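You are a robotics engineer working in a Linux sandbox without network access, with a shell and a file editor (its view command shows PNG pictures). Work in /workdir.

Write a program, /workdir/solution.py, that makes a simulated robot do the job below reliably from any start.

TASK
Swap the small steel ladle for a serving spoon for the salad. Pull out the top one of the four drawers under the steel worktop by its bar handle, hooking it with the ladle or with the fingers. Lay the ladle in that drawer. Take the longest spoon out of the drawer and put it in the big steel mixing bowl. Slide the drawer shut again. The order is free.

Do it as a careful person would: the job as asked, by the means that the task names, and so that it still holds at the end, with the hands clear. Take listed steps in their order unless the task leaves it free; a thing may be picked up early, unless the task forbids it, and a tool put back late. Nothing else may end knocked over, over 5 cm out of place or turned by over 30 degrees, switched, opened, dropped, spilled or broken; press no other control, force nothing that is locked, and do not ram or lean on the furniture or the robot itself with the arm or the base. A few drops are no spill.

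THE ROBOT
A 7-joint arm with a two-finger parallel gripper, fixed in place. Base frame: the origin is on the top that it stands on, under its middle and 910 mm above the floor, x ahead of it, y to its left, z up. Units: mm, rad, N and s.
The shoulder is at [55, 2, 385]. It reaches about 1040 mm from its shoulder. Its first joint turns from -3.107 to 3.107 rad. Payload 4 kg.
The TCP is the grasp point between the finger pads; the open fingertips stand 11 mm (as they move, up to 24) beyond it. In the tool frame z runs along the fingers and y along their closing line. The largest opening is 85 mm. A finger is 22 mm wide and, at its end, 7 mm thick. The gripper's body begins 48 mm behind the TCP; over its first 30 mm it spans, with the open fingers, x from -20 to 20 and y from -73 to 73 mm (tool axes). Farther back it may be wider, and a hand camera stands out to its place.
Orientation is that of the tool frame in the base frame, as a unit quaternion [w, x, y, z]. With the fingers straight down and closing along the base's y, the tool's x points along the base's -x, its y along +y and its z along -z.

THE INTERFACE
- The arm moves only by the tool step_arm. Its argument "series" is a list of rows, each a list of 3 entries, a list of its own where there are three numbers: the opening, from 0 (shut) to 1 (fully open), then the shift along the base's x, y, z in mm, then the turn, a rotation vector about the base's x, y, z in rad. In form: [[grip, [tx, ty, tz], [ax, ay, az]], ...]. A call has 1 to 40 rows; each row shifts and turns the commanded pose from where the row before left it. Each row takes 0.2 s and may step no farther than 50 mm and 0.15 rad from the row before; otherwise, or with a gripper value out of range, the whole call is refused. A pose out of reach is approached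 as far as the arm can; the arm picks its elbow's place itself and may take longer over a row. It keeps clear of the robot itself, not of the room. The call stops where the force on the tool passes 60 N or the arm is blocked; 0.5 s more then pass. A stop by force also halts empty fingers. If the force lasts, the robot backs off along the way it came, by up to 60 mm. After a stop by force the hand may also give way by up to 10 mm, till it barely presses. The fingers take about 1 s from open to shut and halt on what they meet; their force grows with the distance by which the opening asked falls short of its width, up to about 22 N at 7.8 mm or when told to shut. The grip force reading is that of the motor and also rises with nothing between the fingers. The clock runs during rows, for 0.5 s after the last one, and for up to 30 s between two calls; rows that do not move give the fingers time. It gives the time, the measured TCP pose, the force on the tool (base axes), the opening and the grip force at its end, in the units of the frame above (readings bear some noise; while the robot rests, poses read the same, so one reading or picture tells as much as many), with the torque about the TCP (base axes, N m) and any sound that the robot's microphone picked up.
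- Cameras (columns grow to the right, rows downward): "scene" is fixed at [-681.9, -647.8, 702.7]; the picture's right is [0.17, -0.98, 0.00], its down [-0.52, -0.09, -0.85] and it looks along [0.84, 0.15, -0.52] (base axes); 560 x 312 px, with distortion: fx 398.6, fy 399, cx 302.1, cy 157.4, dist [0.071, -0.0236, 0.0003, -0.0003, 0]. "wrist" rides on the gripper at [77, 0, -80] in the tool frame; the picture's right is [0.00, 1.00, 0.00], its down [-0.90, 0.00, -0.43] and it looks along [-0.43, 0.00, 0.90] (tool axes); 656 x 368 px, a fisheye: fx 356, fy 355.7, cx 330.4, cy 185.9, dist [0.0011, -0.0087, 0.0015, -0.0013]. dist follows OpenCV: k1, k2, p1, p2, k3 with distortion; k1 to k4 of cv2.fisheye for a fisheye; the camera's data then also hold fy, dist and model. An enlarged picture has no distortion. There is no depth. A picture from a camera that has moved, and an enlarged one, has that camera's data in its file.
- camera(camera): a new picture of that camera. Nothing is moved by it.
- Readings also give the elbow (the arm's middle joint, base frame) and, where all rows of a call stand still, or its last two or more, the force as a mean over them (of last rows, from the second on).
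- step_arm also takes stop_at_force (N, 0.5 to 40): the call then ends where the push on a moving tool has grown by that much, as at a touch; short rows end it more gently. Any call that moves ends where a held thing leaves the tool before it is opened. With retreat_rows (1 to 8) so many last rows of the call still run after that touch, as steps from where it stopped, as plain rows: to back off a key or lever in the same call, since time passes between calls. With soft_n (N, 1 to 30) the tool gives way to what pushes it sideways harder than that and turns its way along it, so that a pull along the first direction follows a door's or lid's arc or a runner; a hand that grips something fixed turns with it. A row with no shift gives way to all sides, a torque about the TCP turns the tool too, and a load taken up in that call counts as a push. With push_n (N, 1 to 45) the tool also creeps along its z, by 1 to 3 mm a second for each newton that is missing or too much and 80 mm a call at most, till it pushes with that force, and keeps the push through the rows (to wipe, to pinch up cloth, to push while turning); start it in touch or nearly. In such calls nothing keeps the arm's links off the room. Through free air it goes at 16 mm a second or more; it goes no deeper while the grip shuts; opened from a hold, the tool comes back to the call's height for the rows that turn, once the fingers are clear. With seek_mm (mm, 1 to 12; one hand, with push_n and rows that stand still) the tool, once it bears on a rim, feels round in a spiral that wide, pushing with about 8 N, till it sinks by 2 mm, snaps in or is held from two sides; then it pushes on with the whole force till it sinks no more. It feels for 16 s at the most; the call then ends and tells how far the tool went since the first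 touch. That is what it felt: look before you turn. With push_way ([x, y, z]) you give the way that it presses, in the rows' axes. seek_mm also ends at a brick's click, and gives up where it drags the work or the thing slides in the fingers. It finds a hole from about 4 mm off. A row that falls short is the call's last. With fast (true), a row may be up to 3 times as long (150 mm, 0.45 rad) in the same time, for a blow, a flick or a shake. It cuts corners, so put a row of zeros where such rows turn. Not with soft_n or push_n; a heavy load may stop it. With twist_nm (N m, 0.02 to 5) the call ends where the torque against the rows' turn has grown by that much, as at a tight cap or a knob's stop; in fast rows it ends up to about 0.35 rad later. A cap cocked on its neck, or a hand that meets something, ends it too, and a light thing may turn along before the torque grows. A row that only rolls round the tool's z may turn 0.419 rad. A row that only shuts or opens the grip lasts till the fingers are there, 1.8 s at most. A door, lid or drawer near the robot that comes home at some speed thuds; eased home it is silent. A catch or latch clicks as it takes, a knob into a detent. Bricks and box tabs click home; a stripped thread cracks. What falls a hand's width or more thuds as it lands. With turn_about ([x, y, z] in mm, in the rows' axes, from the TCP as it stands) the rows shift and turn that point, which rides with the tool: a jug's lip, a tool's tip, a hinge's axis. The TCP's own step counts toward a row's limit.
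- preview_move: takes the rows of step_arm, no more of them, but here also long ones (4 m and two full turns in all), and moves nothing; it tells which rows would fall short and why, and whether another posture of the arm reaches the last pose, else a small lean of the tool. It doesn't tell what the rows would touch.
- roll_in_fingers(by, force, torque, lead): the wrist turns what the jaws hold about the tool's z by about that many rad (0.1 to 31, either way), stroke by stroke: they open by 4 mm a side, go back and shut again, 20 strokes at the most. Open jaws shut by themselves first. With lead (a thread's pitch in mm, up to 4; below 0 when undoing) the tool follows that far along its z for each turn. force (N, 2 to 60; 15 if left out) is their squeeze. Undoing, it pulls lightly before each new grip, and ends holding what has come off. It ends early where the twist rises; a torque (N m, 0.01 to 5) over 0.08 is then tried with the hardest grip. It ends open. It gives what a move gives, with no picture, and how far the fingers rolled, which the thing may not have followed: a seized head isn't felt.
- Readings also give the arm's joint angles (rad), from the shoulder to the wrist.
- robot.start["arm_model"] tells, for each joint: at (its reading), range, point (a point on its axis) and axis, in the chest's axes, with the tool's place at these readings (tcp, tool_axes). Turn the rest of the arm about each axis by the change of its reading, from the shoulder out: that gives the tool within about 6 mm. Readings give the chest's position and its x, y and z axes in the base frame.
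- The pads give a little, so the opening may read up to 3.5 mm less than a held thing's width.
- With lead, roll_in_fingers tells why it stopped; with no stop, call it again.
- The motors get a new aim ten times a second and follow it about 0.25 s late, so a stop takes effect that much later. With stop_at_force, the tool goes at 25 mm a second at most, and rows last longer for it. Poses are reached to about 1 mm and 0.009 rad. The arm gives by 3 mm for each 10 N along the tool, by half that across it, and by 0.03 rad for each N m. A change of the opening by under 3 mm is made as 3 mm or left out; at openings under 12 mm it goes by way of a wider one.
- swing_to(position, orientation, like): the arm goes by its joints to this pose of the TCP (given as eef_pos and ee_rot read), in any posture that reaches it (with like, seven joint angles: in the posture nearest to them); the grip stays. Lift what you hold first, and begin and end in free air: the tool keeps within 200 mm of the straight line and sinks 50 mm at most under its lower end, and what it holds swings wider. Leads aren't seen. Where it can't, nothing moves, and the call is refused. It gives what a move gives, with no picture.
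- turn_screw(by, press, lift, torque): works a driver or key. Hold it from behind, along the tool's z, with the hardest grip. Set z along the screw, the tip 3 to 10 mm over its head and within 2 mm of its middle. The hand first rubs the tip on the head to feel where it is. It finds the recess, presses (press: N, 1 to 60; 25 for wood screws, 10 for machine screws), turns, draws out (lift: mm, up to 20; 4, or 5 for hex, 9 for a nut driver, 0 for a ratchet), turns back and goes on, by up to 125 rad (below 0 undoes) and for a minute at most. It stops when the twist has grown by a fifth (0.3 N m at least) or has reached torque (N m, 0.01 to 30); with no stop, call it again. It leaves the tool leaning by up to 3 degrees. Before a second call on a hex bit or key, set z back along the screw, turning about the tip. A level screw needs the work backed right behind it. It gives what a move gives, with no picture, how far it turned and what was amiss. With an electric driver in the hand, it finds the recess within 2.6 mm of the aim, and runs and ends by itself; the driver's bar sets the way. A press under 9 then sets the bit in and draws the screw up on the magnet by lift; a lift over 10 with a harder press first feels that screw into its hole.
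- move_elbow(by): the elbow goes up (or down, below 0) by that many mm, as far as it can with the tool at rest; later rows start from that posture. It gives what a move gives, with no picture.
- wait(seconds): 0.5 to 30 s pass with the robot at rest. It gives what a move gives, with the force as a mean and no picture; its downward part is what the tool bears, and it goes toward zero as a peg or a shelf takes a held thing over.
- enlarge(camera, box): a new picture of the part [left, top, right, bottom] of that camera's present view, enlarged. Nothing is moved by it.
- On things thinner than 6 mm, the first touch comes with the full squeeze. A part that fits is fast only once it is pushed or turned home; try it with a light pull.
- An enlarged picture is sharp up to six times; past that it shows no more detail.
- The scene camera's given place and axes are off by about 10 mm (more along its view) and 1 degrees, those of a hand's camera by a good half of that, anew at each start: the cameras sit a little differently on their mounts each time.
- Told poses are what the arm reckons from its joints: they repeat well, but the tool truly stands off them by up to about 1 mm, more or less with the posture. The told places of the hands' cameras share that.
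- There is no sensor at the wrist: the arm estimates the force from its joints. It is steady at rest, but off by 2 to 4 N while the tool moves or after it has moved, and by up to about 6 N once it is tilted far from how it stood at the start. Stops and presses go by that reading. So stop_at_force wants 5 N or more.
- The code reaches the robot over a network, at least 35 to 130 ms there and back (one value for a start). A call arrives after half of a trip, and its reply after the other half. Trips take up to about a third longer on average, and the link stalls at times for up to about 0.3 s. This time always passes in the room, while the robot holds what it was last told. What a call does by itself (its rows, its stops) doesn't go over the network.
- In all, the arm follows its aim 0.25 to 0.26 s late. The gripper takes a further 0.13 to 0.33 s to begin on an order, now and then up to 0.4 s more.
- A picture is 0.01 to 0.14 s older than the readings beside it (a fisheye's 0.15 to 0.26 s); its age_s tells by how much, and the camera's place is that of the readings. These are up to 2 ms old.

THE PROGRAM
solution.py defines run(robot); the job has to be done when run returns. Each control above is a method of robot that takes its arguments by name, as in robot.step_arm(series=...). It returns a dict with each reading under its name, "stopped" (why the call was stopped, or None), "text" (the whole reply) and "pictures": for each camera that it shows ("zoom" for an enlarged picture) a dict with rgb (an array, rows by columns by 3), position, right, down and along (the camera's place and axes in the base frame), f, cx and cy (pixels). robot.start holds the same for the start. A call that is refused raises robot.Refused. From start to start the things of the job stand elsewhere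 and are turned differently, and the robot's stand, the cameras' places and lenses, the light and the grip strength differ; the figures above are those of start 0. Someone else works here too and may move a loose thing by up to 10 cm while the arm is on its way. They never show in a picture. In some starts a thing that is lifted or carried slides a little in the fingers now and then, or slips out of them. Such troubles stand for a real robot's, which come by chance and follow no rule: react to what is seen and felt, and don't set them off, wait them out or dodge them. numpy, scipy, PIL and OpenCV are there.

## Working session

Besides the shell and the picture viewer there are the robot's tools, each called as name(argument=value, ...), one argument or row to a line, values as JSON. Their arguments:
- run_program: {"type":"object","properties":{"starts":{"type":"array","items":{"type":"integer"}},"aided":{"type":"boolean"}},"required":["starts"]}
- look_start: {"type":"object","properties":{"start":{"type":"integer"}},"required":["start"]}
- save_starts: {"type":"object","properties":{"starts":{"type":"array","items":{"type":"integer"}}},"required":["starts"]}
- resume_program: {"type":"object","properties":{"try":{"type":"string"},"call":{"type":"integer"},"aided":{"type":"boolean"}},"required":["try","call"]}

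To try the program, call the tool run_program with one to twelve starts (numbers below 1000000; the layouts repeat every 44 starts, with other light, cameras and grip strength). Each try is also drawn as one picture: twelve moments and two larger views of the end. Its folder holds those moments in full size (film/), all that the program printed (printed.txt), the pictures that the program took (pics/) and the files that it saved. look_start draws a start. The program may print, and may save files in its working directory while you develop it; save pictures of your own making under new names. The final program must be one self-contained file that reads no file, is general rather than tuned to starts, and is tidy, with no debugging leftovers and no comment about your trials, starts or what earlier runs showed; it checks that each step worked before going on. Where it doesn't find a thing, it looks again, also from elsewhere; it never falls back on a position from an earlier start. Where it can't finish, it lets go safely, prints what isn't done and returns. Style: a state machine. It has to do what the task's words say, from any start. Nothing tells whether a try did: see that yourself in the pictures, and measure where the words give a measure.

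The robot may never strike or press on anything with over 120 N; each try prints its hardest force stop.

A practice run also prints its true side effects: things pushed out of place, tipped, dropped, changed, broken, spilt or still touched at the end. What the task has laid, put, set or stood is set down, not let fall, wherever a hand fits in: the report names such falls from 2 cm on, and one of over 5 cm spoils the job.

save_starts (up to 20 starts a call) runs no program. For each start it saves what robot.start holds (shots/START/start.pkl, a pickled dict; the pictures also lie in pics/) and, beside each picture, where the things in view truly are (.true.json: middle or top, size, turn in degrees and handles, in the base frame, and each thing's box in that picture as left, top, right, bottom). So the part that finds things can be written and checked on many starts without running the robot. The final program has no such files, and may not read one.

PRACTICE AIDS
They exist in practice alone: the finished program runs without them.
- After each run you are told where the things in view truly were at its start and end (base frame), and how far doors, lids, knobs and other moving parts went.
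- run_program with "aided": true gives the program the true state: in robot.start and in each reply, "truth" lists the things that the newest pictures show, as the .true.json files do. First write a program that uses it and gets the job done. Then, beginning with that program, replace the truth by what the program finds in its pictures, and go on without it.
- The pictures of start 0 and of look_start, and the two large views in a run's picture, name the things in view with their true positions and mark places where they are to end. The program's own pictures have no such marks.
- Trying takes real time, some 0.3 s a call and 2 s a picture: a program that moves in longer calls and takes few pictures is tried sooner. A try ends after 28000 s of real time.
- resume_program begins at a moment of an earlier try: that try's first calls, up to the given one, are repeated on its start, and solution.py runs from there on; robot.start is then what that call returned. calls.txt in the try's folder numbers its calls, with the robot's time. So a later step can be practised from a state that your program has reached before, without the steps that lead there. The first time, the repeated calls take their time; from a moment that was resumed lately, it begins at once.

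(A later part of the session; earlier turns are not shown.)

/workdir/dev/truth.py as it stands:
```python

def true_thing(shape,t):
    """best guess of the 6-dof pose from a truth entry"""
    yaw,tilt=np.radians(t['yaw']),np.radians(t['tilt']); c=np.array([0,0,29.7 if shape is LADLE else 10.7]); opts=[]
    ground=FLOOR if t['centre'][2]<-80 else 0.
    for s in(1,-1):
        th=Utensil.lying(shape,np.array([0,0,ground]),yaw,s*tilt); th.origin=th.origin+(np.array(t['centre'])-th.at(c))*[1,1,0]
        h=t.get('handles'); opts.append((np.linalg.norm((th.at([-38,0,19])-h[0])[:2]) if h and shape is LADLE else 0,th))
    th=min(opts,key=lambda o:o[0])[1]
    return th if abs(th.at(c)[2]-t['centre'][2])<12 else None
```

run_program(
  starts=[107,108,109,114,115,117,119,120,121,122,123,124],
  aided=true,
)

```text
start 107: the program ran to its end; ended at 370 s after 154 calls; force stops 0; side effects: none; picture: runs/022_start107/film.png
truly, at the start (base frame, mm): top drawer middle [650.0, -127.0, -131.0], slid to 0.0 (shut 0.0, open 475.0); sauce ladle middle [528.0, -73.0, 30.0], turned -40.0 degrees; steel mixing bowl middle [895.0, -19.0, 63.0], turned -168.0 degrees; toaster oven temperature dial middle [778.0, -323.0, 192.0], turned to 0.0 degrees (shut 0.0, open 270.0); honey bread middle [388.0, -299.0, 27.0]; large plate middle [392.0, -299.0, 23.0], turned 180.0 degrees; foil sheet middle [390.0, -303.0, 18.0], its own corners [[448.0, -241.0, 19.0], [328.0, -243.0, 18.0], [330.0, -361.0, 19.0], [453.0, -363.0, 20.0]], 100% lying open; toaster oven timer dial middle [778.0, -323.0, 94.0], turned to 0.0 degrees (shut 0.0, open 270.0); chopping board middle [406.0, -297.0, 6.0], turned 180.0 degrees; tongs middle [700.0, -301.0, 15.0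], turned -89.0 degrees
truly, at the end (base frame, mm): top drawer middle [650.0, -127.0, -131.0], slid to -0.0 (shut 0.0, open 475.0); serving spoon middle [952.0, -50.0, 86.0], turned 150.0 degrees; steel mixing bowl middle [895.0, -19.0, 63.0], turned -168.0 degrees; toaster oven temperature dial middle [778.0, -323.0, 192.0], turned to 0.0 degrees (shut 0.0, open 270.0); toaster oven timer dial middle [778.0, -323.0, 94.0], turned to 0.0 degrees (shut 0.0, open 270.0)
truly, parts that move: top drawer slides from 0 (shut) to 475 (open) mm: 0 at the start, 0 to 453.2 on the way, -0 at the end; toaster oven temperature dial turns from 0 (shut) to 270 (open) degrees: 0 at the start, 0 to 0 on the way, 0 at the end; toaster oven timer dial turns from 0 (shut) to 270 (open) degrees: 0 at the start, 0 to 0 on the way, 0 at the end; toaster oven door turns from 0 (shut) to 88 (open) degrees: -0 at the start, -0 to -0 on the way, -0 at the end; second drawer slides from 0 (shut) to 475 (open) mm: 0 at the start, 0 to 0 on the way, 0 at the end; third drawer slides from 0 (shut) to 475 (open) mm: 0 at the start, 0 to 0 on the way, 0 at the end; induction hob heat dial turns from 210 (shut) to 0 (open) degrees: 210 at the start, 210 to 210 on the way, 210 at the end
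? survey find_edge 0 13 0.42
? find_things find_lying 7 999 [37.    0.32  0.31]
Done.

start 108: the program ran to its end; ended at 425 s after 189 calls; force stops 0; side effects: none; picture: runs/022_start108/film.png
truly, at the start (base frame, mm): top drawer middle [650.0, 77.0, -131.0], slid to 0.0 (shut 0.0, open 475.0); sauce ladle middle [792.0, 22.0, 30.0], turned -41.0 degrees; steel mixing bowl middle [520.0, -10.0, 63.0], turned 0.0 degrees; toaster oven door middle [301.0, 287.0, 143.0], turned to -0.0 degrees (shut 0.0, open 88.0)
truly, at the end (base frame, mm): top drawer middle [650.0, 77.0, -131.0], slid to -0.0 (shut 0.0, open 475.0); serving spoon middle [436.0, 6.0, 94.0], turned -12.0 degrees; steel mixing bowl middle [520.0, -10.0, 63.0], turned 0.0 degrees; toaster oven temperature dial middle [522.0, 273.0, 192.0], turned to 0.0 degrees (shut 0.0, open 270.0); toaster oven timer dial middle [522.0, 273.0, 94.0], turned to 0.0 degrees (shut 0.0, open 270.0); toaster oven door middle [301.0, 287.0, 143.0], turned to -0.0 degrees (shut 0.0, open 88.0)
truly, parts that move: top drawer slides from 0 (shut) to 475 (open) mm: 0 at the start, 0 to 404.8 on the way, -0 at the end; toaster oven door turns from 0 (shut) to 88 (open) degrees: -0 at the start, -0 to -0 on the way, -0 at the end; toaster oven temperature dial turns from 0 (shut) to 270 (open) degrees: 0 at the start, 0 to 0 on the way, 0 at the end; toaster oven timer dial turns from 0 (shut) to 270 (open) degrees: 0 at the start, 0 to 0 on the way, 0 at the end; second drawer slides from 0 (shut) to 475 (open) mm: 0 at the start, 0 to 0 on the way, 0 at the end; third drawer slides from 0 (shut) to 475 (open) mm: 0 at the start, 0 to 0 on the way, 0 at the end
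? take_spoon find_lying 15 11 [2.   0.56 0.  ]
TAKE_SPOON: no grasp of the spoon is in reach
TAKE_LADLE: the ladle is not between the fingers
? lay_ladle find_lying 32 999 [22.   0.3  0. ]
Done.

start 109: the program ran to its end; ended at 1108 s after 389 calls; force stops 0; side effects: none; picture: runs/022_start109/film.png
truly, at the start (base frame, mm): top drawer middle [370.0, 549.0, -131.0], slid to 0.0 (shut 0.0, open 475.0); sauce ladle middle [634.0, 602.0, 30.0], turned -142.0 degrees; steel mixing bowl middle [147.0, 279.0, 67.0], turned -68.0 degrees
truly, at the end (base frame, mm): top drawer middle [370.0, 549.0, -131.0], slid to 0.0 (shut 0.0, open 475.0); serving spoon middle [108.0, 239.0, 91.0], turned 55.0 degrees; steel mixing bowl middle [140.0, 284.0, 66.0], turned -61.0 degrees; toaster oven door middle [-25.0, 451.0, 143.0], turned to -0.0 degrees (shut 0.0, open 88.0); toaster oven temperature dial middle [141.0, 597.0, 192.0], turned to 0.0 degrees (shut 0.0, open 270.0)
truly, parts that move: top drawer slides from 0 (shut) to 475 (open) mm: 0 at the start, 0 to 467 on the way, 0 at the end; toaster oven temperature dial turns from 0 (shut) to 270 (open) degrees: 0 at the start, 0 to 0 on the way, 0 at the end; toaster oven door turns from 0 (shut) to 88 (open) degrees: -0 at the start, -0 to -0 on the way, -0 at the end; toaster oven timer dial turns from 0 (shut) to 270 (open) degrees: 0 at the start, 0 to 0 on the way, 0 at the end; second drawer slides from 0 (shut) to 475 (open) mm: 0 at the start, 0 to 0 on the way, 0 at the end; third drawer slides from 0 (shut) to 475 (open) mm: 0 at the start, 0 to 0 on the way, 0 at the end; induction hob heat dial turns from 210 (shut) to 0 (open) degrees: 210 at the start, 210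 to 210 on the way, 210 at the end
? find_things find_bowl 3 7 [0.52 0.  ]
? find_things find_lying 4 999 [37.    0.44  0.38]
? find_things find_lying 5 999 [37.    0.45  0.38]
? put_spoon bowl_shows 18 1 0.1
? put_spoon find_bowl 19 none [0.33 0.17]
? put_spoon bowl_shows 22 1 0.05
? put_spoon find_bowl 23 none [0.34 0.  ]
LAY_LADLE: the ladle is not between the fingers
? take_ladle find_lying 32 999 [37.    0.45  0.4 ]
? take_ladle find_lying 36 11 [7.   0.56 0.  ]
TAKE_LADLE: no grasp of the ladle is in reach
? take_ladle find_lying 38 999 [19.    0.13  0.08]
? take_ladle find_lying 39 999 [37.    0.44  0.42]
? take_ladle find_lying 43 11 [19.    0.54  0.28]
TAKE_LADLE: no grasp of the ladle is in reach
? take_ladle find_lying 46 999 [19.    0.15  0.14]
? take_ladle find_lying 51 10 [19.    0.53  0.24]
TAKE_LADLE: no grasp of the ladle is in reach
? take_ladle find_lying 54 999 [19.    0.14  0.12]
? take_ladle find_lying 59 11 [7.   0.55 0.17]
TAKE_LADLE: no grasp of the ladle is in reach
? take_ladle find_lying 61 999 [19.    0.14  0.08]
? take_ladle find_lying 66 10 [19.    0.54  0.28]
? take_ladle find_lying 67 12 [13.    0.57  0.42]
TAKE_LADLE: no grasp of the ladle is in reach
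Done.

start 114: the program ran to its end; ended at 290 s after 133 calls; force stops 0; side effects: none; picture: runs/022_start114/film.png
truly, at the start (base frame, mm): top drawer middle [650.0, 127.0, -131.0], slid to 0.0 (shut 0.0, open 475.0); sauce ladle middle [756.0, 15.0, 30.0], turned -55.0 degrees; steel mixing bowl middle [325.0, 65.0, 63.0], turned -141.0 degrees
truly, at the end (base frame, mm): top drawer middle [650.0, 127.0, -131.0], slid to 0.0 (shut 0.0, open 475.0); serving spoon middle [281.0, 117.0, 87.0], turned -48.0 degrees; steel mixing bowl middle [325.0, 65.0, 63.0], turned -141.0 degrees; toaster oven door middle [301.0, 337.0, 143.0], turned to -0.0 degrees (shut 0.0, open 88.0); toaster oven temperature dial middle [522.0, 323.0, 192.0], turned to 0.0 degrees (shut 0.0, open 270.0)
truly, parts that move: top drawer slides from 0 (shut) to 475 (open) mm: 0 at the start, 0 to 452.8 on the way, 0 at the end; toaster oven temperature dial turns from 0 (shut) to 270 (open) degrees: 0 at the start, 0 to 0 on the way, 0 at the end; toaster oven door turns from 0 (shut) to 88 (open) degrees: -0 at the start, -0 to -0 on the way, -0 at the end; toaster oven timer dial turns from 0 (shut) to 270 (open) degrees: 0 at the start, 0 to 0 on the way, 0 at the end; second drawer slides from 0 (shut) to 475 (open) mm: 0 at the start, 0 to 0 on the way, 0 at the end; third drawer slides from 0 (shut) to 475 (open) mm: 0 at the start, 0 to 0 on the way, 0 at the end
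Done.

start 115: the program ran to its end; ended at 271 s after 132 calls; force stops 0; side effects: none; picture: runs/022_start115/film.png
truly, at the start (base frame, mm): top drawer middle [549.0, -370.0, -131.0], slid to 0.0 (shut 0.0, open 475.0); sauce ladle middle [610.0, -581.0, 30.0], turned 112.0 degrees; steel mixing bowl middle [327.0, -301.0, 63.0], turned -43.0 degrees
truly, at the end (base frame, mm): top drawer middle [549.0, -370.0, -131.0], slid to 0.0 (shut 0.0, open 475.0); serving spoon middle [367.0, -253.0, 85.0], turned -130.0 degrees; steel mixing bowl middle [327.0, -301.0, 63.0], turned -43.0 degrees; toaster oven temperature dial middle [597.0, -140.0, 192.0], turned to 0.0 degrees (shut 0.0, open 270.0); toaster oven door middle [451.0, 25.0, 143.0], turned to -0.0 degrees (shut 0.0, open 88.0)
truly, parts that move: top drawer slides from 0 (shut) to 475 (open) mm: 0 at the start, 0 to 399.1 on the way, 0 at the end; toaster oven temperature dial turns from 0 (shut) to 270 (open) degrees: 0 at the start, 0 to 0 on the way, 0 at the end; toaster oven door turns from 0 (shut) to 88 (open) degrees: -0 at the start, -0 to -0 on the way, -0 at the end; toaster oven timer dial turns from 0 (shut) to 270 (open) degrees: 0 at the start, 0 to 0 on the way, 0 at the end; second drawer slides from 0 (shut) to 475 (open) mm: 0 at the start, 0 to 0 on the way, 0 at the end; third drawer slides from 0 (shut) to 475 (open) mm: 0 at the start, 0 to 0 on the way, 0 at the end
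Done.

start 117: the program ran to its end; ended at 489 s after 225 calls; force stops 0; side effects: none; picture: runs/022_start117/film.png
truly, at the start (base frame, mm): top drawer middle [650.0, 127.0, -131.0], slid to 0.0 (shut 0.0, open 475.0); sauce ladle middle [965.0, 9.0, 30.0], turned -140.0 degrees; steel mixing bowl middle [520.0, 40.0, 63.0], turned 0.0 degrees; toaster oven temperature dial middle [522.0, 323.0, 192.0], turned to 0.0 degrees (shut 0.0, open 270.0); toaster oven timer dial middle [522.0, 323.0, 94.0], turned to 0.0 degrees (shut 0.0, open 270.0); toaster oven door middle [301.0, 337.0, 143.0], turned to -0.0 degrees (shut 0.0, open 88.0); tongs middle [600.0, 301.0, 15.0], turned 91.0 degrees
truly, at the end (base frame, mm): top drawer middle [650.0, 127.0, -131.0], slid to -0.0 (shut 0.0, open 475.0); steel mixing bowl middle [511.0, 32.0, 63.0], turned -5.0 degrees; toaster oven temperature dial middle [522.0, 323.0, 192.0], turned to 0.0 degrees (shut 0.0, open 270.0); toaster oven timer dial middle [522.0, 323.0, 94.0], turned to 0.0 degrees (shut 0.0, open 270.0)
truly, parts that move: top drawer slides from 0 (shut) to 475 (open) mm: 0 at the start, 0 to 454.3 on the way, -0 at the end; toaster oven temperature dial turns from 0 (shut) to 270 (open) degrees: 0 at the start, 0 to 0 on the way, 0 at the end; toaster oven timer dial turns from 0 (shut) to 270 (open) degrees: 0 at the start, 0 to 0 on the way, 0 at the end; toaster oven door turns from 0 (shut) to 88 (open) degrees: -0 at the start, -0 to -0 on the way, -0 at the end; second drawer slides from 0 (shut) to 475 (open) mm: 0 at the start, 0 to 0 on the way, 0 at the end; third drawer slides from 0 (shut) to 475 (open) mm: 0 at the start, 0 to 0 on the way,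 0 at the end
? take_spoon find_lying 13 999 [14.    0.37  0.  ]
TAKE_SPOON: the spoon is no longer where it was
? put_spoon bowl_shows 20 1 0.44
PUT_SPOON: the arm fell short of its aim
TAKE_SPOON: no grasp of the spoon is in reach
TAKE_SPOON: no grasp of the spoon is in reach
TAKE_SPOON: no grasp of the spoon is in reach
TAKE_SPOON: no grasp of the spoon is in reach
Not done: the longest spoon is not in the bowl.

start 119: the program ran to its end; ended at 370 s after 166 calls; force stops 0; side effects: none; picture: runs/022_start119/film.png
truly, at the start (base frame, mm): top drawer middle [370.0, 549.0, -131.0], slid to 0.0 (shut 0.0, open 475.0); sauce ladle middle [608.0, 529.0, 30.0], turned -138.0 degrees; steel mixing bowl middle [339.0, 396.0, 63.0], turned 45.0 degrees
truly, at the end (base frame, mm): top drawer middle [370.0, 549.0, -131.0], slid to -0.0 (shut 0.0, open 475.0); serving spoon middle [280.0, 415.0, 85.0], turned -18.0 degrees; steel mixing bowl middle [339.0, 396.0, 63.0], turned 45.0 degrees; toaster oven temperature dial middle [141.0, 597.0, 192.0], turned to 0.0 degrees (shut 0.0, open 270.0); toaster oven timer dial middle [141.0, 597.0, 94.0], turned to 0.0 degrees (shut 0.0, open 270.0); toaster oven door middle [-25.0, 451.0, 143.0], turned to -0.0 degrees (shut 0.0, open 88.0)
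truly, parts that move: top drawer slides from 0 (shut) to 475 (open) mm: 0 at the start, 0 to 467.9 on the way, -0 at the end; toaster oven temperature dial turns from 0 (shut) to 270 (open) degrees: 0 at the start, 0 to 0 on the way, 0 at the end; toaster oven door turns from 0 (shut) to 88 (open) degrees: -0 at the start, -0 to -0 on the way, -0 at the end; toaster oven timer dial turns from 0 (shut) to 270 (open) degrees: 0 at the start, 0 to 0 on the way, 0 at the end; second drawer slides from 0 (shut) to 475 (open) mm: 0 at the start, 0 to 0 on the way, 0 at the end; third drawer slides from 0 (shut) to 475 (open) mm: 0 at the start, 0 to 0 on the way, 0 at the end
TAKE_LADLE: the ladle is not between the fingers
? take_ladle find_lying 22 999 [19.    0.45  0.35]
Done.

start 120: the program ran to its end; ended at 1587 s after 540 calls; force stops 0; side effects: none; picture: runs/022_start120/film.png
truly, at the start (base frame, mm): top drawer middle [585.0, -405.0, -131.0], slid to 0.0 (shut 0.0, open 475.0); sauce ladle middle [560.0, -595.0, 30.0], turned -109.0 degrees; steel mixing bowl middle [340.0, -289.0, 63.0], turned 35.0 degrees; toaster oven temperature dial middle [632.0, -176.0, 192.0], turned to 0.0 degrees (shut 0.0, open 270.0)
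truly, at the end (base frame, mm): top drawer middle [585.0, -405.0, -131.0], slid to 0.0 (shut 0.0, open 475.0); sauce ladle middle [644.0, -606.0, 15.0], turned -85.0 degrees; serving spoon middle [362.0, -237.0, 83.0], turned -100.0 degrees; steel mixing bowl middle [340.0, -289.0, 63.0], turned 35.0 degrees; toaster oven temperature dial middle [632.0, -176.0, 192.0], turned to 0.0 degrees (shut 0.0, open 270.0); toaster oven door middle [487.0, -10.0, 143.0], turned to -0.0 degrees (shut 0.0, open 88.0)
truly, parts that move: top drawer slides from 0 (shut) to 475 (open) mm: 0 at the start, 0 to 356.2 on the way, 0 at the end; toaster oven temperature dial turns from 0 (shut) to 270 (open) degrees: 0 at the start, 0 to 0 on the way, 0 at the end; toaster oven door turns from 0 (shut) to 88 (open) degrees: -0 at the start, -0 to -0 on the way, -0 at the end; toaster oven timer dial turns from 0 (shut) to 270 (open) degrees: 0 at the start, 0 to 0 on the way, 0 at the end; induction hob heat dial turns from 210 (shut) to 0 (open) degrees: 210 at the start, 210 to 210 on the way, 210 at the end; second drawer slides from 0 (shut) to 475 (open) mm: 0 at the start, 0 to 0 on the way, 0 at the end; third drawer slides from 0 (shut) to 475 (open) mm: 0 at the start, 0 to 0 on the way, 0 at the end
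? find_things find_lying 4 999 [37.    0.38  0.37]
? find_things find_lying 5 999 [37.    0.36  0.35]
? find_things find_lying 7 999 [37.    0.44  0.37]
? take_ladle find_lying 24 999 [37.    0.38  0.35]
? take_ladle find_lying 25 999 [37.    0.44  0.42]
? take_ladle find_lying 26 722 [37.    0.47  0.33]
LAY_LADLE: there is no free place in the drawer
? take_ladle find_lying 33 999 [37.    0.41  0.4 ]
? take_ladle find_lying 34 999 [37.    0.41  0.4 ]
? take_ladle find_lying 35 999 [37.    0.35  0.35]
LAY_LADLE: there is no free place in the drawer
? take_ladle find_lying 42 999 [37.    0.43  0.41]
? take_ladle find_lying 43 999 [37.    0.42  0.4 ]
? take_ladle find_lying 44 999 [37.    0.37  0.36]
TAKE_LADLE: the ladle is not between the fingers
? take_ladle find_lying 51 492 [37.    0.46  0.35]
? take_ladle find_lying 53 999 [37.    0.39  0.35]
LAY_LADLE: there is no free place in the drawer
? take_ladle find_lying 58 999 [19.    0.35  0.34]
? take_ladle find_lying 60 999 [37.    0.44  0.36]
? take_ladle find_lying 62 999 [37.    0.35  0.31]
? take_ladle find_lying 65 999 [21.    0.45  0.17]
TAKE_LADLE: the ladle is no longer where it was
? take_ladle find_lying 67 999 [19.    0.35  0.34]
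? take_ladle find_lying 69 999 [37.    0.39  0.36]
? take_ladle find_lying 71 999 [37.    0.37  0.34]
? take_ladle find_lying 74 999 [21.    0.44  0.17]
TAKE_LADLE: the ladle is no longer where it was
? take_ladle find_lying 78 999 [37.    0.4   0.34]
? take_ladle find_lying 80 999 [37.    0.36  0.32]
? take_ladle find_lying 83 999 [21.    0.45  0.17]
TAKE_LADLE: the ladle is no longer where it was
? take_ladle find_lying 85 999 [19.    0.33  0.31]
? take_ladle find_lying 87 999 [37.    0.37  0.36]
? take_ladle find_lying 89 999 [37.    0.44  0.33]
? take_ladle find_lying 92 999 [21.    0.45  0.16]
TAKE_LADLE: the ladle is no longer where it was
Not done: the ladle is not in the drawer.

start 121: the program ran to its end; ended at 321 s after 153 calls; force stops 0; side effects: none; picture: runs/022_start121/film.png
truly, at the start (base frame, mm): top drawer middle [299.0, 479.0, -131.0], slid to 0.0 (shut 0.0, open 475.0); sauce ladle middle [458.0, 584.0, 30.0], turned 61.0 degrees; steel mixing bowl middle [173.0, 225.0, 65.0], turned -144.0 degrees
truly, at the end (base frame, mm): top drawer middle [299.0, 479.0, -131.0], slid to 0.0 (shut 0.0, open 475.0); serving spoon middle [113.0, 239.0, 93.0], turned -2.0 degrees; steel mixing bowl middle [179.0, 235.0, 66.0], turned -146.0 degrees; toaster oven temperature dial middle [70.0, 526.0, 192.0], turned to 0.0 degrees (shut 0.0, open 270.0); toaster oven door middle [-96.0, 381.0, 143.0], turned to -0.0 degrees (shut 0.0, open 88.0)
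truly, parts that move: top drawer slides from 0 (shut) to 475 (open) mm: 0 at the start, 0 to 467 on the way, 0 at the end; toaster oven temperature dial turns from 0 (shut) to 270 (open) degrees: 0 at the start, 0 to 0 on the way, 0 at the end; toaster oven door turns from 0 (shut) to 88 (open) degrees: -0 at the start, -0 to -0 on the way, -0 at the end; toaster oven timer dial turns from 0 (shut) to 270 (open) degrees: 0 at the start, 0 to 0 on the way, 0 at the end; second drawer slides from 0 (shut) to 475 (open) mm: 0 at the start, 0 to 0 on the way, 0 at the end; third drawer slides from 0 (shut) to 475 (open) mm: 0 at the start, 0 to 0 on the way, 0 at the end; induction hob heat dial turns from 210 (shut) to 0 (open) degrees: 210 at the start, 210 to 210 on the way, 210 at the end
TAKE_LADLE: the ladle is not between the fingers
Done.

start 122: the program ran to its end; ended at 279 s after 133 calls; force stops 0; side effects: none; picture: runs/022_start122/film.png
truly, at the start (base frame, mm): top drawer middle [549.0, -370.0, -131.0], slid to 0.0 (shut 0.0, open 475.0); sauce ladle middle [593.0, -602.0, 30.0], turned 23.0 degrees; steel mixing bowl middle [333.0, -227.0, 63.0], turned 156.0 degrees
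truly, at the end (base frame, mm): top drawer middle [549.0, -370.0, -131.0], slid to 0.0 (shut 0.0, open 475.0); serving spoon middle [354.0, -167.0, 85.0], turned -108.0 degrees; steel mixing bowl middle [333.0, -227.0, 63.0], turned 156.0 degrees; toaster oven temperature dial middle [597.0, -140.0, 192.0], turned to 0.0 degrees (shut 0.0, open 270.0); toaster oven door middle [451.0, 25.0, 143.0], turned to -0.0 degrees (shut 0.0, open 88.0)
truly, parts that move: top drawer slides from 0 (shut) to 475 (open) mm: 0 at the start, 0 to 400.6 on the way, 0 at the end; toaster oven temperature dial turns from 0 (shut) to 270 (open) degrees: 0 at the start, 0 to 0 on the way, 0 at the end; toaster oven door turns from 0 (shut) to 88 (open) degrees: -0 at the start, -0 to -0 on the way, -0 at the end; toaster oven timer dial turns from 0 (shut) to 270 (open) degrees: 0 at the start, 0 to 0 on the way, 0 at the end; second drawer slides from 0 (shut) to 475 (open) mm: 0 at the start, 0 to 0 on the way, 0 at the end; third drawer slides from 0 (shut) to 475 (open) mm: 0 at the start, 0 to 0 on the way, 0 at the end; induction hob heat dial turns from 210 (shut) to 0 (open) degrees: 210 at the start, 210 to 210 on the way, 210 at the end
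Done.

start 123: the program ran to its end; ended at 296 s after 132 calls; force stops 0; side effects: none; picture: runs/022_start123/film.png
truly, at the start (base frame, mm): top drawer middle [550.0, -127.0, -131.0], slid to 0.0 (shut 0.0, open 475.0); sauce ladle middle [455.0, 28.0, 30.0], turned -12.0 degrees; steel mixing bowl middle [853.0, -141.0, 63.0], turned 119.0 degrees; toaster oven temperature dial middle [678.0, -323.0, 192.0], turned to 0.0 degrees (shut 0.0, open 270.0); toaster oven timer dial middle [678.0, -323.0, 94.0], turned to 0.0 degrees (shut 0.0, open 270.0); honey bread middle [288.0, -299.0, 27.0]; large plate middle [292.0, -299.0, 23.0], turned 180.0 degrees; foil sheet middle [290.0, -303.0, 18.0], its own corners [[348.0, -241.0, 19.0], [228.0, -243.0, 18.0], [230.0, -361.0, 19.0], [353.0, -363.0, 20.0]], 100% lying open; tongs middle [600.0, -301.0, 15.0], turned -89.0 degrees
truly, at the end (base frame, mm): top drawer middle [550.0, -127.0, -131.0], slid to 0.0 (shut 0.0, open 475.0); serving spoon middle [901.0, -181.0, 85.0], turned 140.0 degrees; steel mixing bowl middle [853.0, -141.0, 63.0], turned 119.0 degrees; toaster oven temperature dial middle [678.0, -323.0, 192.0], turned to 0.0 degrees (shut 0.0, open 270.0); toaster oven door middle [899.0, -337.0, 143.0], turned to -0.0 degrees (shut 0.0, open 88.0); toaster oven timer dial middle [678.0, -323.0, 94.0], turned to 0.0 degrees (shut 0.0, open 270.0); tongs middle [600.0, -301.0, 15.0], turned -89.0 degrees
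truly, parts that move: top drawer slides from 0 (shut) to 475 (open) mm: 0 at the start, 0 to 462.5 on the way, 0 at the end; toaster oven temperature dial turns from 0 (shut) to 270 (open) degrees: 0 at the start, 0 to 0 on the way, 0 at the end; toaster oven timer dial turns from 0 (shut) to 270 (open) degrees: 0 at the start, 0 to 0 on the way, 0 at the end; toaster oven door turns from 0 (shut) to 88 (open) degrees: -0 at the start, -0 to -0 on the way, -0 at the end; second drawer slides from 0 (shut) to 475 (open) mm: 0 at the start, 0 to 0 on the way, 0 at the end; third drawer slides from 0 (shut) to 475 (open) mm: 0 at the start, 0 to 0 on the way, 0 at the end; induction hob heat dial turns from 210 (shut) to 0 (open) degrees: 210 at the start, 210 to 210 on the way, 210 at the end
Done.

start 124: the program ran to its end; ended at 295 s after 135 calls; force stops 0; side effects: none; picture: runs/022_start124/film.png
truly, at the start (base frame, mm): top drawer middle [650.0, 127.0, -131.0], slid to 0.0 (shut 0.0, open 475.0); sauce ladle middle [762.0, 57.0, 30.0], turned -141.0 degrees; steel mixing bowl middle [520.0, 40.0, 63.0], turned 0.0 degrees
truly, at the end (base frame, mm): top drawer middle [650.0, 127.0, -131.0], slid to 0.0 (shut 0.0, open 475.0); serving spoon middle [461.0, 172.0, 85.0], turned -39.0 degrees; steel mixing bowl middle [509.0, 134.0, 63.0], turned 0.0 degrees; toaster oven temperature dial middle [522.0, 323.0, 192.0], turned to 0.0 degrees (shut 0.0, open 270.0); toaster oven timer dial middle [522.0, 323.0, 94.0], turned to 0.0 degrees (shut 0.0, open 270.0); toaster oven door middle [301.0, 337.0, 143.0], turned to -0.0 degrees (shut 0.0, open 88.0)
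truly, parts that move: top drawer slides from 0 (shut) to 475 (open) mm: 0 at the start, 0 to 452 on the way, 0 at the end; toaster oven temperature dial turns from 0 (shut) to 270 (open) degrees: 0 at the start, 0 to 0 on the way, 0 at the end; toaster oven door turns from 0 (shut) to 88 (open) degrees: -0 at the start, -0 to -0 on the way, -0 at the end; toaster oven timer dial turns from 0 (shut) to 270 (open) degrees: 0 at the start, 0 to 0 on the way, 0 at the end; second drawer slides from 0 (shut) to 475 (open) mm: 0 at the start, 0 to 0 on the way, 0 at the end; third drawer slides from 0 (shut) to 475 (open) mm: 0 at the start, 0 to 0 on the way, 0 at the end
Done.
```

```bash
cd /workdir; ls; ls dev; wc -l dev/p_*.py; cat dev/build.sh
```

```text
dev
pics
runs
shots
solution.py
start0
R12
R8
aid1.py
base.py
build.sh
chk.py
collect.py
edit.py
ev.py
fake.py
kf.py
lib.py
m.png
m1.png
m2.png
m3.png
mont.py
overview.py
p_job.py
p_motion.py
p_plan.py
p_plan_old.py
p_plan_v2.py
p_see.py
p_see_v1.py
probe.py
probe2.py
show.py
sp.py
spy.py
t_plan.py
t_pull.py
truth.py
vis.py
wrap.py
   431 dev/p_job.py
   261 dev/p_motion.py
   354 dev/p_plan.py
   129 dev/p_plan_old.py
   293 dev/p_plan_v2.py
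   415 dev/p_see.py
   390 dev/p_see_v1.py
  2273 total
#!/bin/bash
# usage: build.sh truth|shadow|real|final
cd /workdir
if [ "$1" = final ]; then cat dev/p_motion.py dev/p_plan.py dev/p_see.py dev/p_job.py > solution.py
else (cat dev/p_motion.py dev/p_plan.py dev/p_see.py dev/p_job.py; echo "MODE='$1'"; cat dev/truth.py dev/wrap.py) > solution.py; fi
python -c "compile(open('solution.py').read(),'s','exec')"
```

```bash
cd /workdir; cat dev/p_motion.py
```

```text
import collections
import contextlib
import copy
import enum
import functools
import itertools

import cv2
import numpy as np
from scipy import ndimage, optimize
from scipy.spatial.transform import Rotation

UP = np.array([0.0, 0.0, 1.0])
FULL_OPENING = 85.0
EMPTY = 0.8                 # shut fingers that read less than this hold nothing
CAMERA_PLACE = np.array([77.0, 0.0, -80.2])
CAMERA_AXES = np.array([[0.0, -0.9025, -0.4307], [1.0, 0.0, 0.0], [0.0, -0.4307, 0.9025]])


class Trouble(Exception):
    """A step did not work."""


class OutOfReach(Trouble):
    """The arm cannot get to a pose."""


# ---------------------------------------------------------------- geometry

def unit(v):
    v = np.asarray(v, float)
    return v / np.linalg.norm(v)


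def level(v):
    """The horizontal unit vector under v."""
    return unit([v[0], v[1], 0.0])


def heading(angle):
    return np.array([np.cos(angle), np.sin(angle), 0.0])


def turn(axis, angle):
    return Rotation.from_rotvec(unit(axis) * angle).as_matrix()


def axes_from(z, x):
    """Right-handed axes with this z, and with x as near as it can be to the given one."""
    z = unit(z)
    x = unit(x - z * np.dot(x, z))
    return np.column_stack([x, np.cross(z, x), z])


def camera_pose(eye, along, top):
    """The tool pose from which the hand camera at eye looks that way over the fingers, its picture's top towards top."""
    along = unit(along)
    down = unit(along * np.dot(top, along) - top)
    R = np.column_stack([np.cross(down, along), down, along]) @ turn([1, 0, 0], -0.13) @ CAMERA_AXES.T
    return eye - R @ CAMERA_PLACE, R


def between(poses, step):
    """Poses about step mm apart on the straight moves from each of the poses to the next."""
    for (p0, R0), (p, R) in zip(poses, poses[1:]):
        spin = Rotation.from_matrix(R @ R0.T).as_rotvec()
        count = int(max(np.linalg.norm(p - p0), 150 * np.linalg.norm(spin)) / step) + 1
        for share in np.arange(1, count + 1) / count:
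            yield p0 + share * (p - p0), Rotation.from_rotvec(share * spin).as_matrix() @ R0


def grid(*ranges):
    """All combinations of values from these ranges, as rows."""
    return np.stack(np.meshgrid(*(np.arange(*r) for r in ranges), indexing="ij"), axis=-1).reshape(-1, len(ranges))


class Frame:
    """The counter's frame: x to the right along its edge, y into it, z up."""

    def __init__(self, origin, inward):
        self.origin = np.array([origin[0], origin[1], 0.0])
        self.y = level(inward)
        self.x = np.cross(self.y, UP)
        self.axes = np.column_stack([self.x, self.y, UP])

    def at(self, x, y, z):
        return self.origin + self.axes @ np.array([x, y, z], float)

    def local(self, points):
        return (np.asarray(points, float) - self.origin) @ self.axes


# ---------------------------------------------------------------- the hand's shape

def tip_reach(opening):
    """How far the fingertips stand beyond the TCP."""
    return 24.0 - 13.0 * (opening / FULL_OPENING) ** 2


def hand_balls(p, R, opening):
    """Centres and radii of balls that outline fingers, gripper, camera and wrist."""
    half, tip = opening / 2, tip_reach(opening)
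    share = opening / FULL_OPENING
    mirrored = [(7.5, half + 3.5, tip - 3.5, 3.5), (7, half + 5, tip - 20, 5), (13, half + 8, tip - 45, 6),
                (6, half + 25, tip - 51, 7), (4, half / 2 + 41, -47 - 17 * share, 7),
                (4, 56 + 6 * share, -64 - 23 * share, 7), (0, 20, -65, 19)]
    balls = [(sx * x, sy * y, z, r) for x, y, z, r in mirrored for sx in (-1, 1) for sy in (-1, 1)]
    balls += [(36 * np.cos(a), 36 * np.sin(a), -87, 6) for a in np.arange(12) * np.pi / 6]
    balls += [(x, y, z, 7) for x in (-46, 89) for y in (-10, 10) for z in (-88, -110)]
    balls += [(65, 0, z, 15) for z in (-96, -130, -175)]
    balls += [(0, 0, z, r) for z, r in ((-122, 42), (-165, 44), (-210, 46), (-260, 48), (-310, 52))]
    balls = np.array(balls, float)
    return p + balls[:, :3] @ R.T, balls[:, 3]


def lowest_point(p, R, opening):
    centres, radii = hand_balls(p, R, opening)
    return (centres[:, 2] - radii).min()


def box_distance(points, low, high):
    beyond = np.maximum(np.asarray(low) - points, points - np.asarray(high))
    return np.linalg.norm(np.maximum(beyond, 0), axis=1) + np.minimum(beyond.max(axis=1), 0)


def segment_distance(points, a, b):
    share = np.clip((points - a) @ (b - a) / np.dot(b - a, b - a), 0, 1)
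    return np.linalg.norm(points - a - share[:, None] * (b - a), axis=1)


# ---------------------------------------------------------------- the arm

class Arm:
    """Moves the tool and keeps the newest readings."""

    def __init__(self, robot):
        self.robot = robot
        model = robot.start["arm_model"]
        points = np.array(model["point"])
        self.shoulder = np.array([*points[0, :2], points[1, 2]]) + robot.start["chest position"]
        self.upper = np.linalg.norm(points[3] - points[1])
        self.fore = np.linalg.norm(points[5] - points[3])
        self.hand = np.linalg.norm(np.array(model["tcp"]) - points[5])
        self.limits = np.array(model["range"])
        self.grip = min(robot.start["opening"] / FULL_OPENING, 1.0)
        self.held = None        # the utensil between the fingers, in tool axes
        self.note(robot.start)

    def note(self, reply):
        w, x, y, z = reply["ee_rot"]
        self.p = np.array(reply["eef_pos"], float)
        self.R = Rotation.from_quat([x, y, z, w]).as_matrix()
        self.joints = np.array(reply["joint angles"])
        self.opening = reply["opening"]
        self.stopped = reply["stopped"]
        self.clicked = "heard: click" in reply["text"]
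        if self.held is not None and self.opening < EMPTY:
            name, self.held = self.held.shape.name, None
            raise Trouble(f"the {name} is not between the fingers")

    def posture(self, p, R, spare=10.0):
        """Joint angles that reach the pose with the elbow up, or None."""
        wrist = p - self.hand * R[:, 2] - self.shoulder
        distance = np.linalg.norm(wrist)
        if not 290 < distance < self.upper + self.fore - spare or np.hypot(*wrist[:2]) < 150:
            return None
        bend = np.arccos((distance ** 2 - self.upper ** 2 - self.fore ** 2) / (2 * self.upper * self.fore))
        swing = np.arctan2(wrist[1], wrist[0])
        lean = (np.arctan2(np.hypot(*wrist[:2]), wrist[2])
                - np.arctan2(self.fore * np.sin(bend), self.upper + self.fore * np.cos(bend)))
        rest = (turn(UP, swing) @ turn([0, 1, 0], lean + bend)).T @ R @ np.diag([-1.0, -1.0, 1.0])
        joints = np.array([swing, lean, 0.0, bend, -np.arctan2(rest[1, 2], rest[0, 2]),
                           np.arccos(np.clip(rest[2, 2], -1, 1)), -np.arctan2(rest[2, 1], -rest[2, 0])])
        within = np.all(joints > self.limits[:, 0] + 0.1) and np.all(joints < self.limits[:, 1] - 0.1)
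        return joints if within and joints[5] > 0.25 and abs(joints[4]) < 2.4 and abs(joints[6]) < 2.65 else None

    def reaches(self, *poses, spare=10.0):
        """Whether all these poses can be reached one after another without the wrist unwinding."""
        postures = [self.posture(p, R, spare) for p, R in poses]
        return (all(q is not None for q in postures)
                and all(np.abs(a - b).max() < 1.5 for a, b in zip(postures, postures[1:])))

    def raised(self, p, R, height):
        """The point over p at this height or more, drawn in towards the robot as far as the reach demands; or None."""
        if p[2] >= height:
            return p
        points = (p + (height - p[2]) * UP - back * level(p - self.shoulder) for back in range(0, 201, 25))
        return next((point for point in points if self.reaches((point, R), spare=5)), None)

    def balls(self, p, R, opening):
        """Centres and radii of balls that outline the hand and, with the elbow up, the forearm."""
        centres, radii = hand_balls(p, R, opening)
        wrist = p - self.hand * R[:, 2]
        distance, way = np.linalg.norm(wrist - self.shoulder), unit(wrist - self.shoulder)
        along = min((distance ** 2 + self.upper ** 2 - self.fore ** 2) / (2 * distance), self.upper)
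        elbow = self.shoulder + along * way + np.sqrt(max(self.upper ** 2 - along ** 2, 0)) * axes_from(way, UP)[:, 0]
        shares = np.linspace(0.15, 1, 6)
        return np.vstack([centres, wrist + np.outer(shares, elbow - wrist)]), np.append(radii, 50 + 20 * shares)

    def tool_axes(self, joints):
        R = np.eye(3)
        for axis, angle in zip([UP, (0, 1, 0), -UP, (0, 1, 0), -UP, (0, 1, 0), -UP], joints):
            R = R @ turn(axis, angle)
        return R @ np.diag([-1.0, -1.0, 1.0])

    def follow(self, poses, step=40.0, start=None, **options):
        """Goes through the poses on straight lines; True if nothing stopped it.

        A tool under load stands off its commanded pose: start then gives that pose.
        """
        rows, (p0, R0) = [], start or (self.p, self.R)
        for p, R in poses:
            shift, spin = p - p0, Rotation.from_matrix(R @ R0.T).as_rotvec()
            count = int(max(np.linalg.norm(shift) / step, np.linalg.norm(spin) / min(0.13, step / 200))) + 1
            rows += [[self.grip, (shift / count).tolist(), (spin / count).tolist()]] * count
            p0, R0 = p, R
        rows += [[self.grip, [0, 0, 0], [0, 0, 0]]] * 2
        for first in range(0, len(rows), 40):
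            self.note(self.robot.step_arm(series=rows[first:first + 40], **options))
            if self.stopped:
                return False
        return True

    def miss(self, p, R):
        """How far the tool is off a pose, with a turn counted at 100 mm a radian."""
        return np.linalg.norm(self.p - p) + 100 * Rotation.from_matrix(R @ self.R.T).magnitude()

    def line(self, p, R=None, step=40.0):
        """A straight move through free air."""
        R = self.R if R is None else R
        for _ in range(2):
            if self.follow([(p, R)], step) and self.miss(p, R) < 6:
                return
            if self.stopped and "force" in self.stopped:
                raise Trouble("the arm met something on its way")
        raise OutOfReach("the arm fell short of its aim")

    def sweep(self, start, joints, p, R, angle_step):
        """Poses on the straight line to a pose, with the wrist turning the way that its joints allow."""
        change = self.posture(p, R, spare=2.0) - joints
        shares = np.linspace(0, 1, 2 + int(np.abs(change).max() / angle_step))[1:-1]
        return [(start + s * (p - start), self.tool_axes(joints + s * change)) for s in shares] + [(p, R)]

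    def travel(self, p, R, step=40.0):
        """A long straight move through free air."""
        goal = self.posture(p, R, spare=2.0)
        if goal is None:
            raise OutOfReach("a pose is out of reach")
        if not self.follow(self.sweep(self.p, self.joints, p, R, 0.4), step) and "force" in self.stopped:
            raise Trouble("the arm met something on its way")
        if self.miss(p, R) > 6 or np.abs(self.joints - goal).max() > 0.8:
            x, y, z, w = Rotation.from_matrix(R).as_quat()
            with contextlib.suppress(self.robot.Refused):
                self.note(self.robot.swing_to(position=p.tolist(), orientation=[w, x, y, z], like=goal.tolist()))
        if self.miss(p, R) > 6:
            self.line(p, R)

    def set_opening(self, opening):
        self.grip = float(np.clip(opening / FULL_OPENING, 0, 1))
        self.note(self.robot.step_arm(series=[[self.grip, [0, 0, 0], [0, 0, 0]]]))
        return self.opening
```

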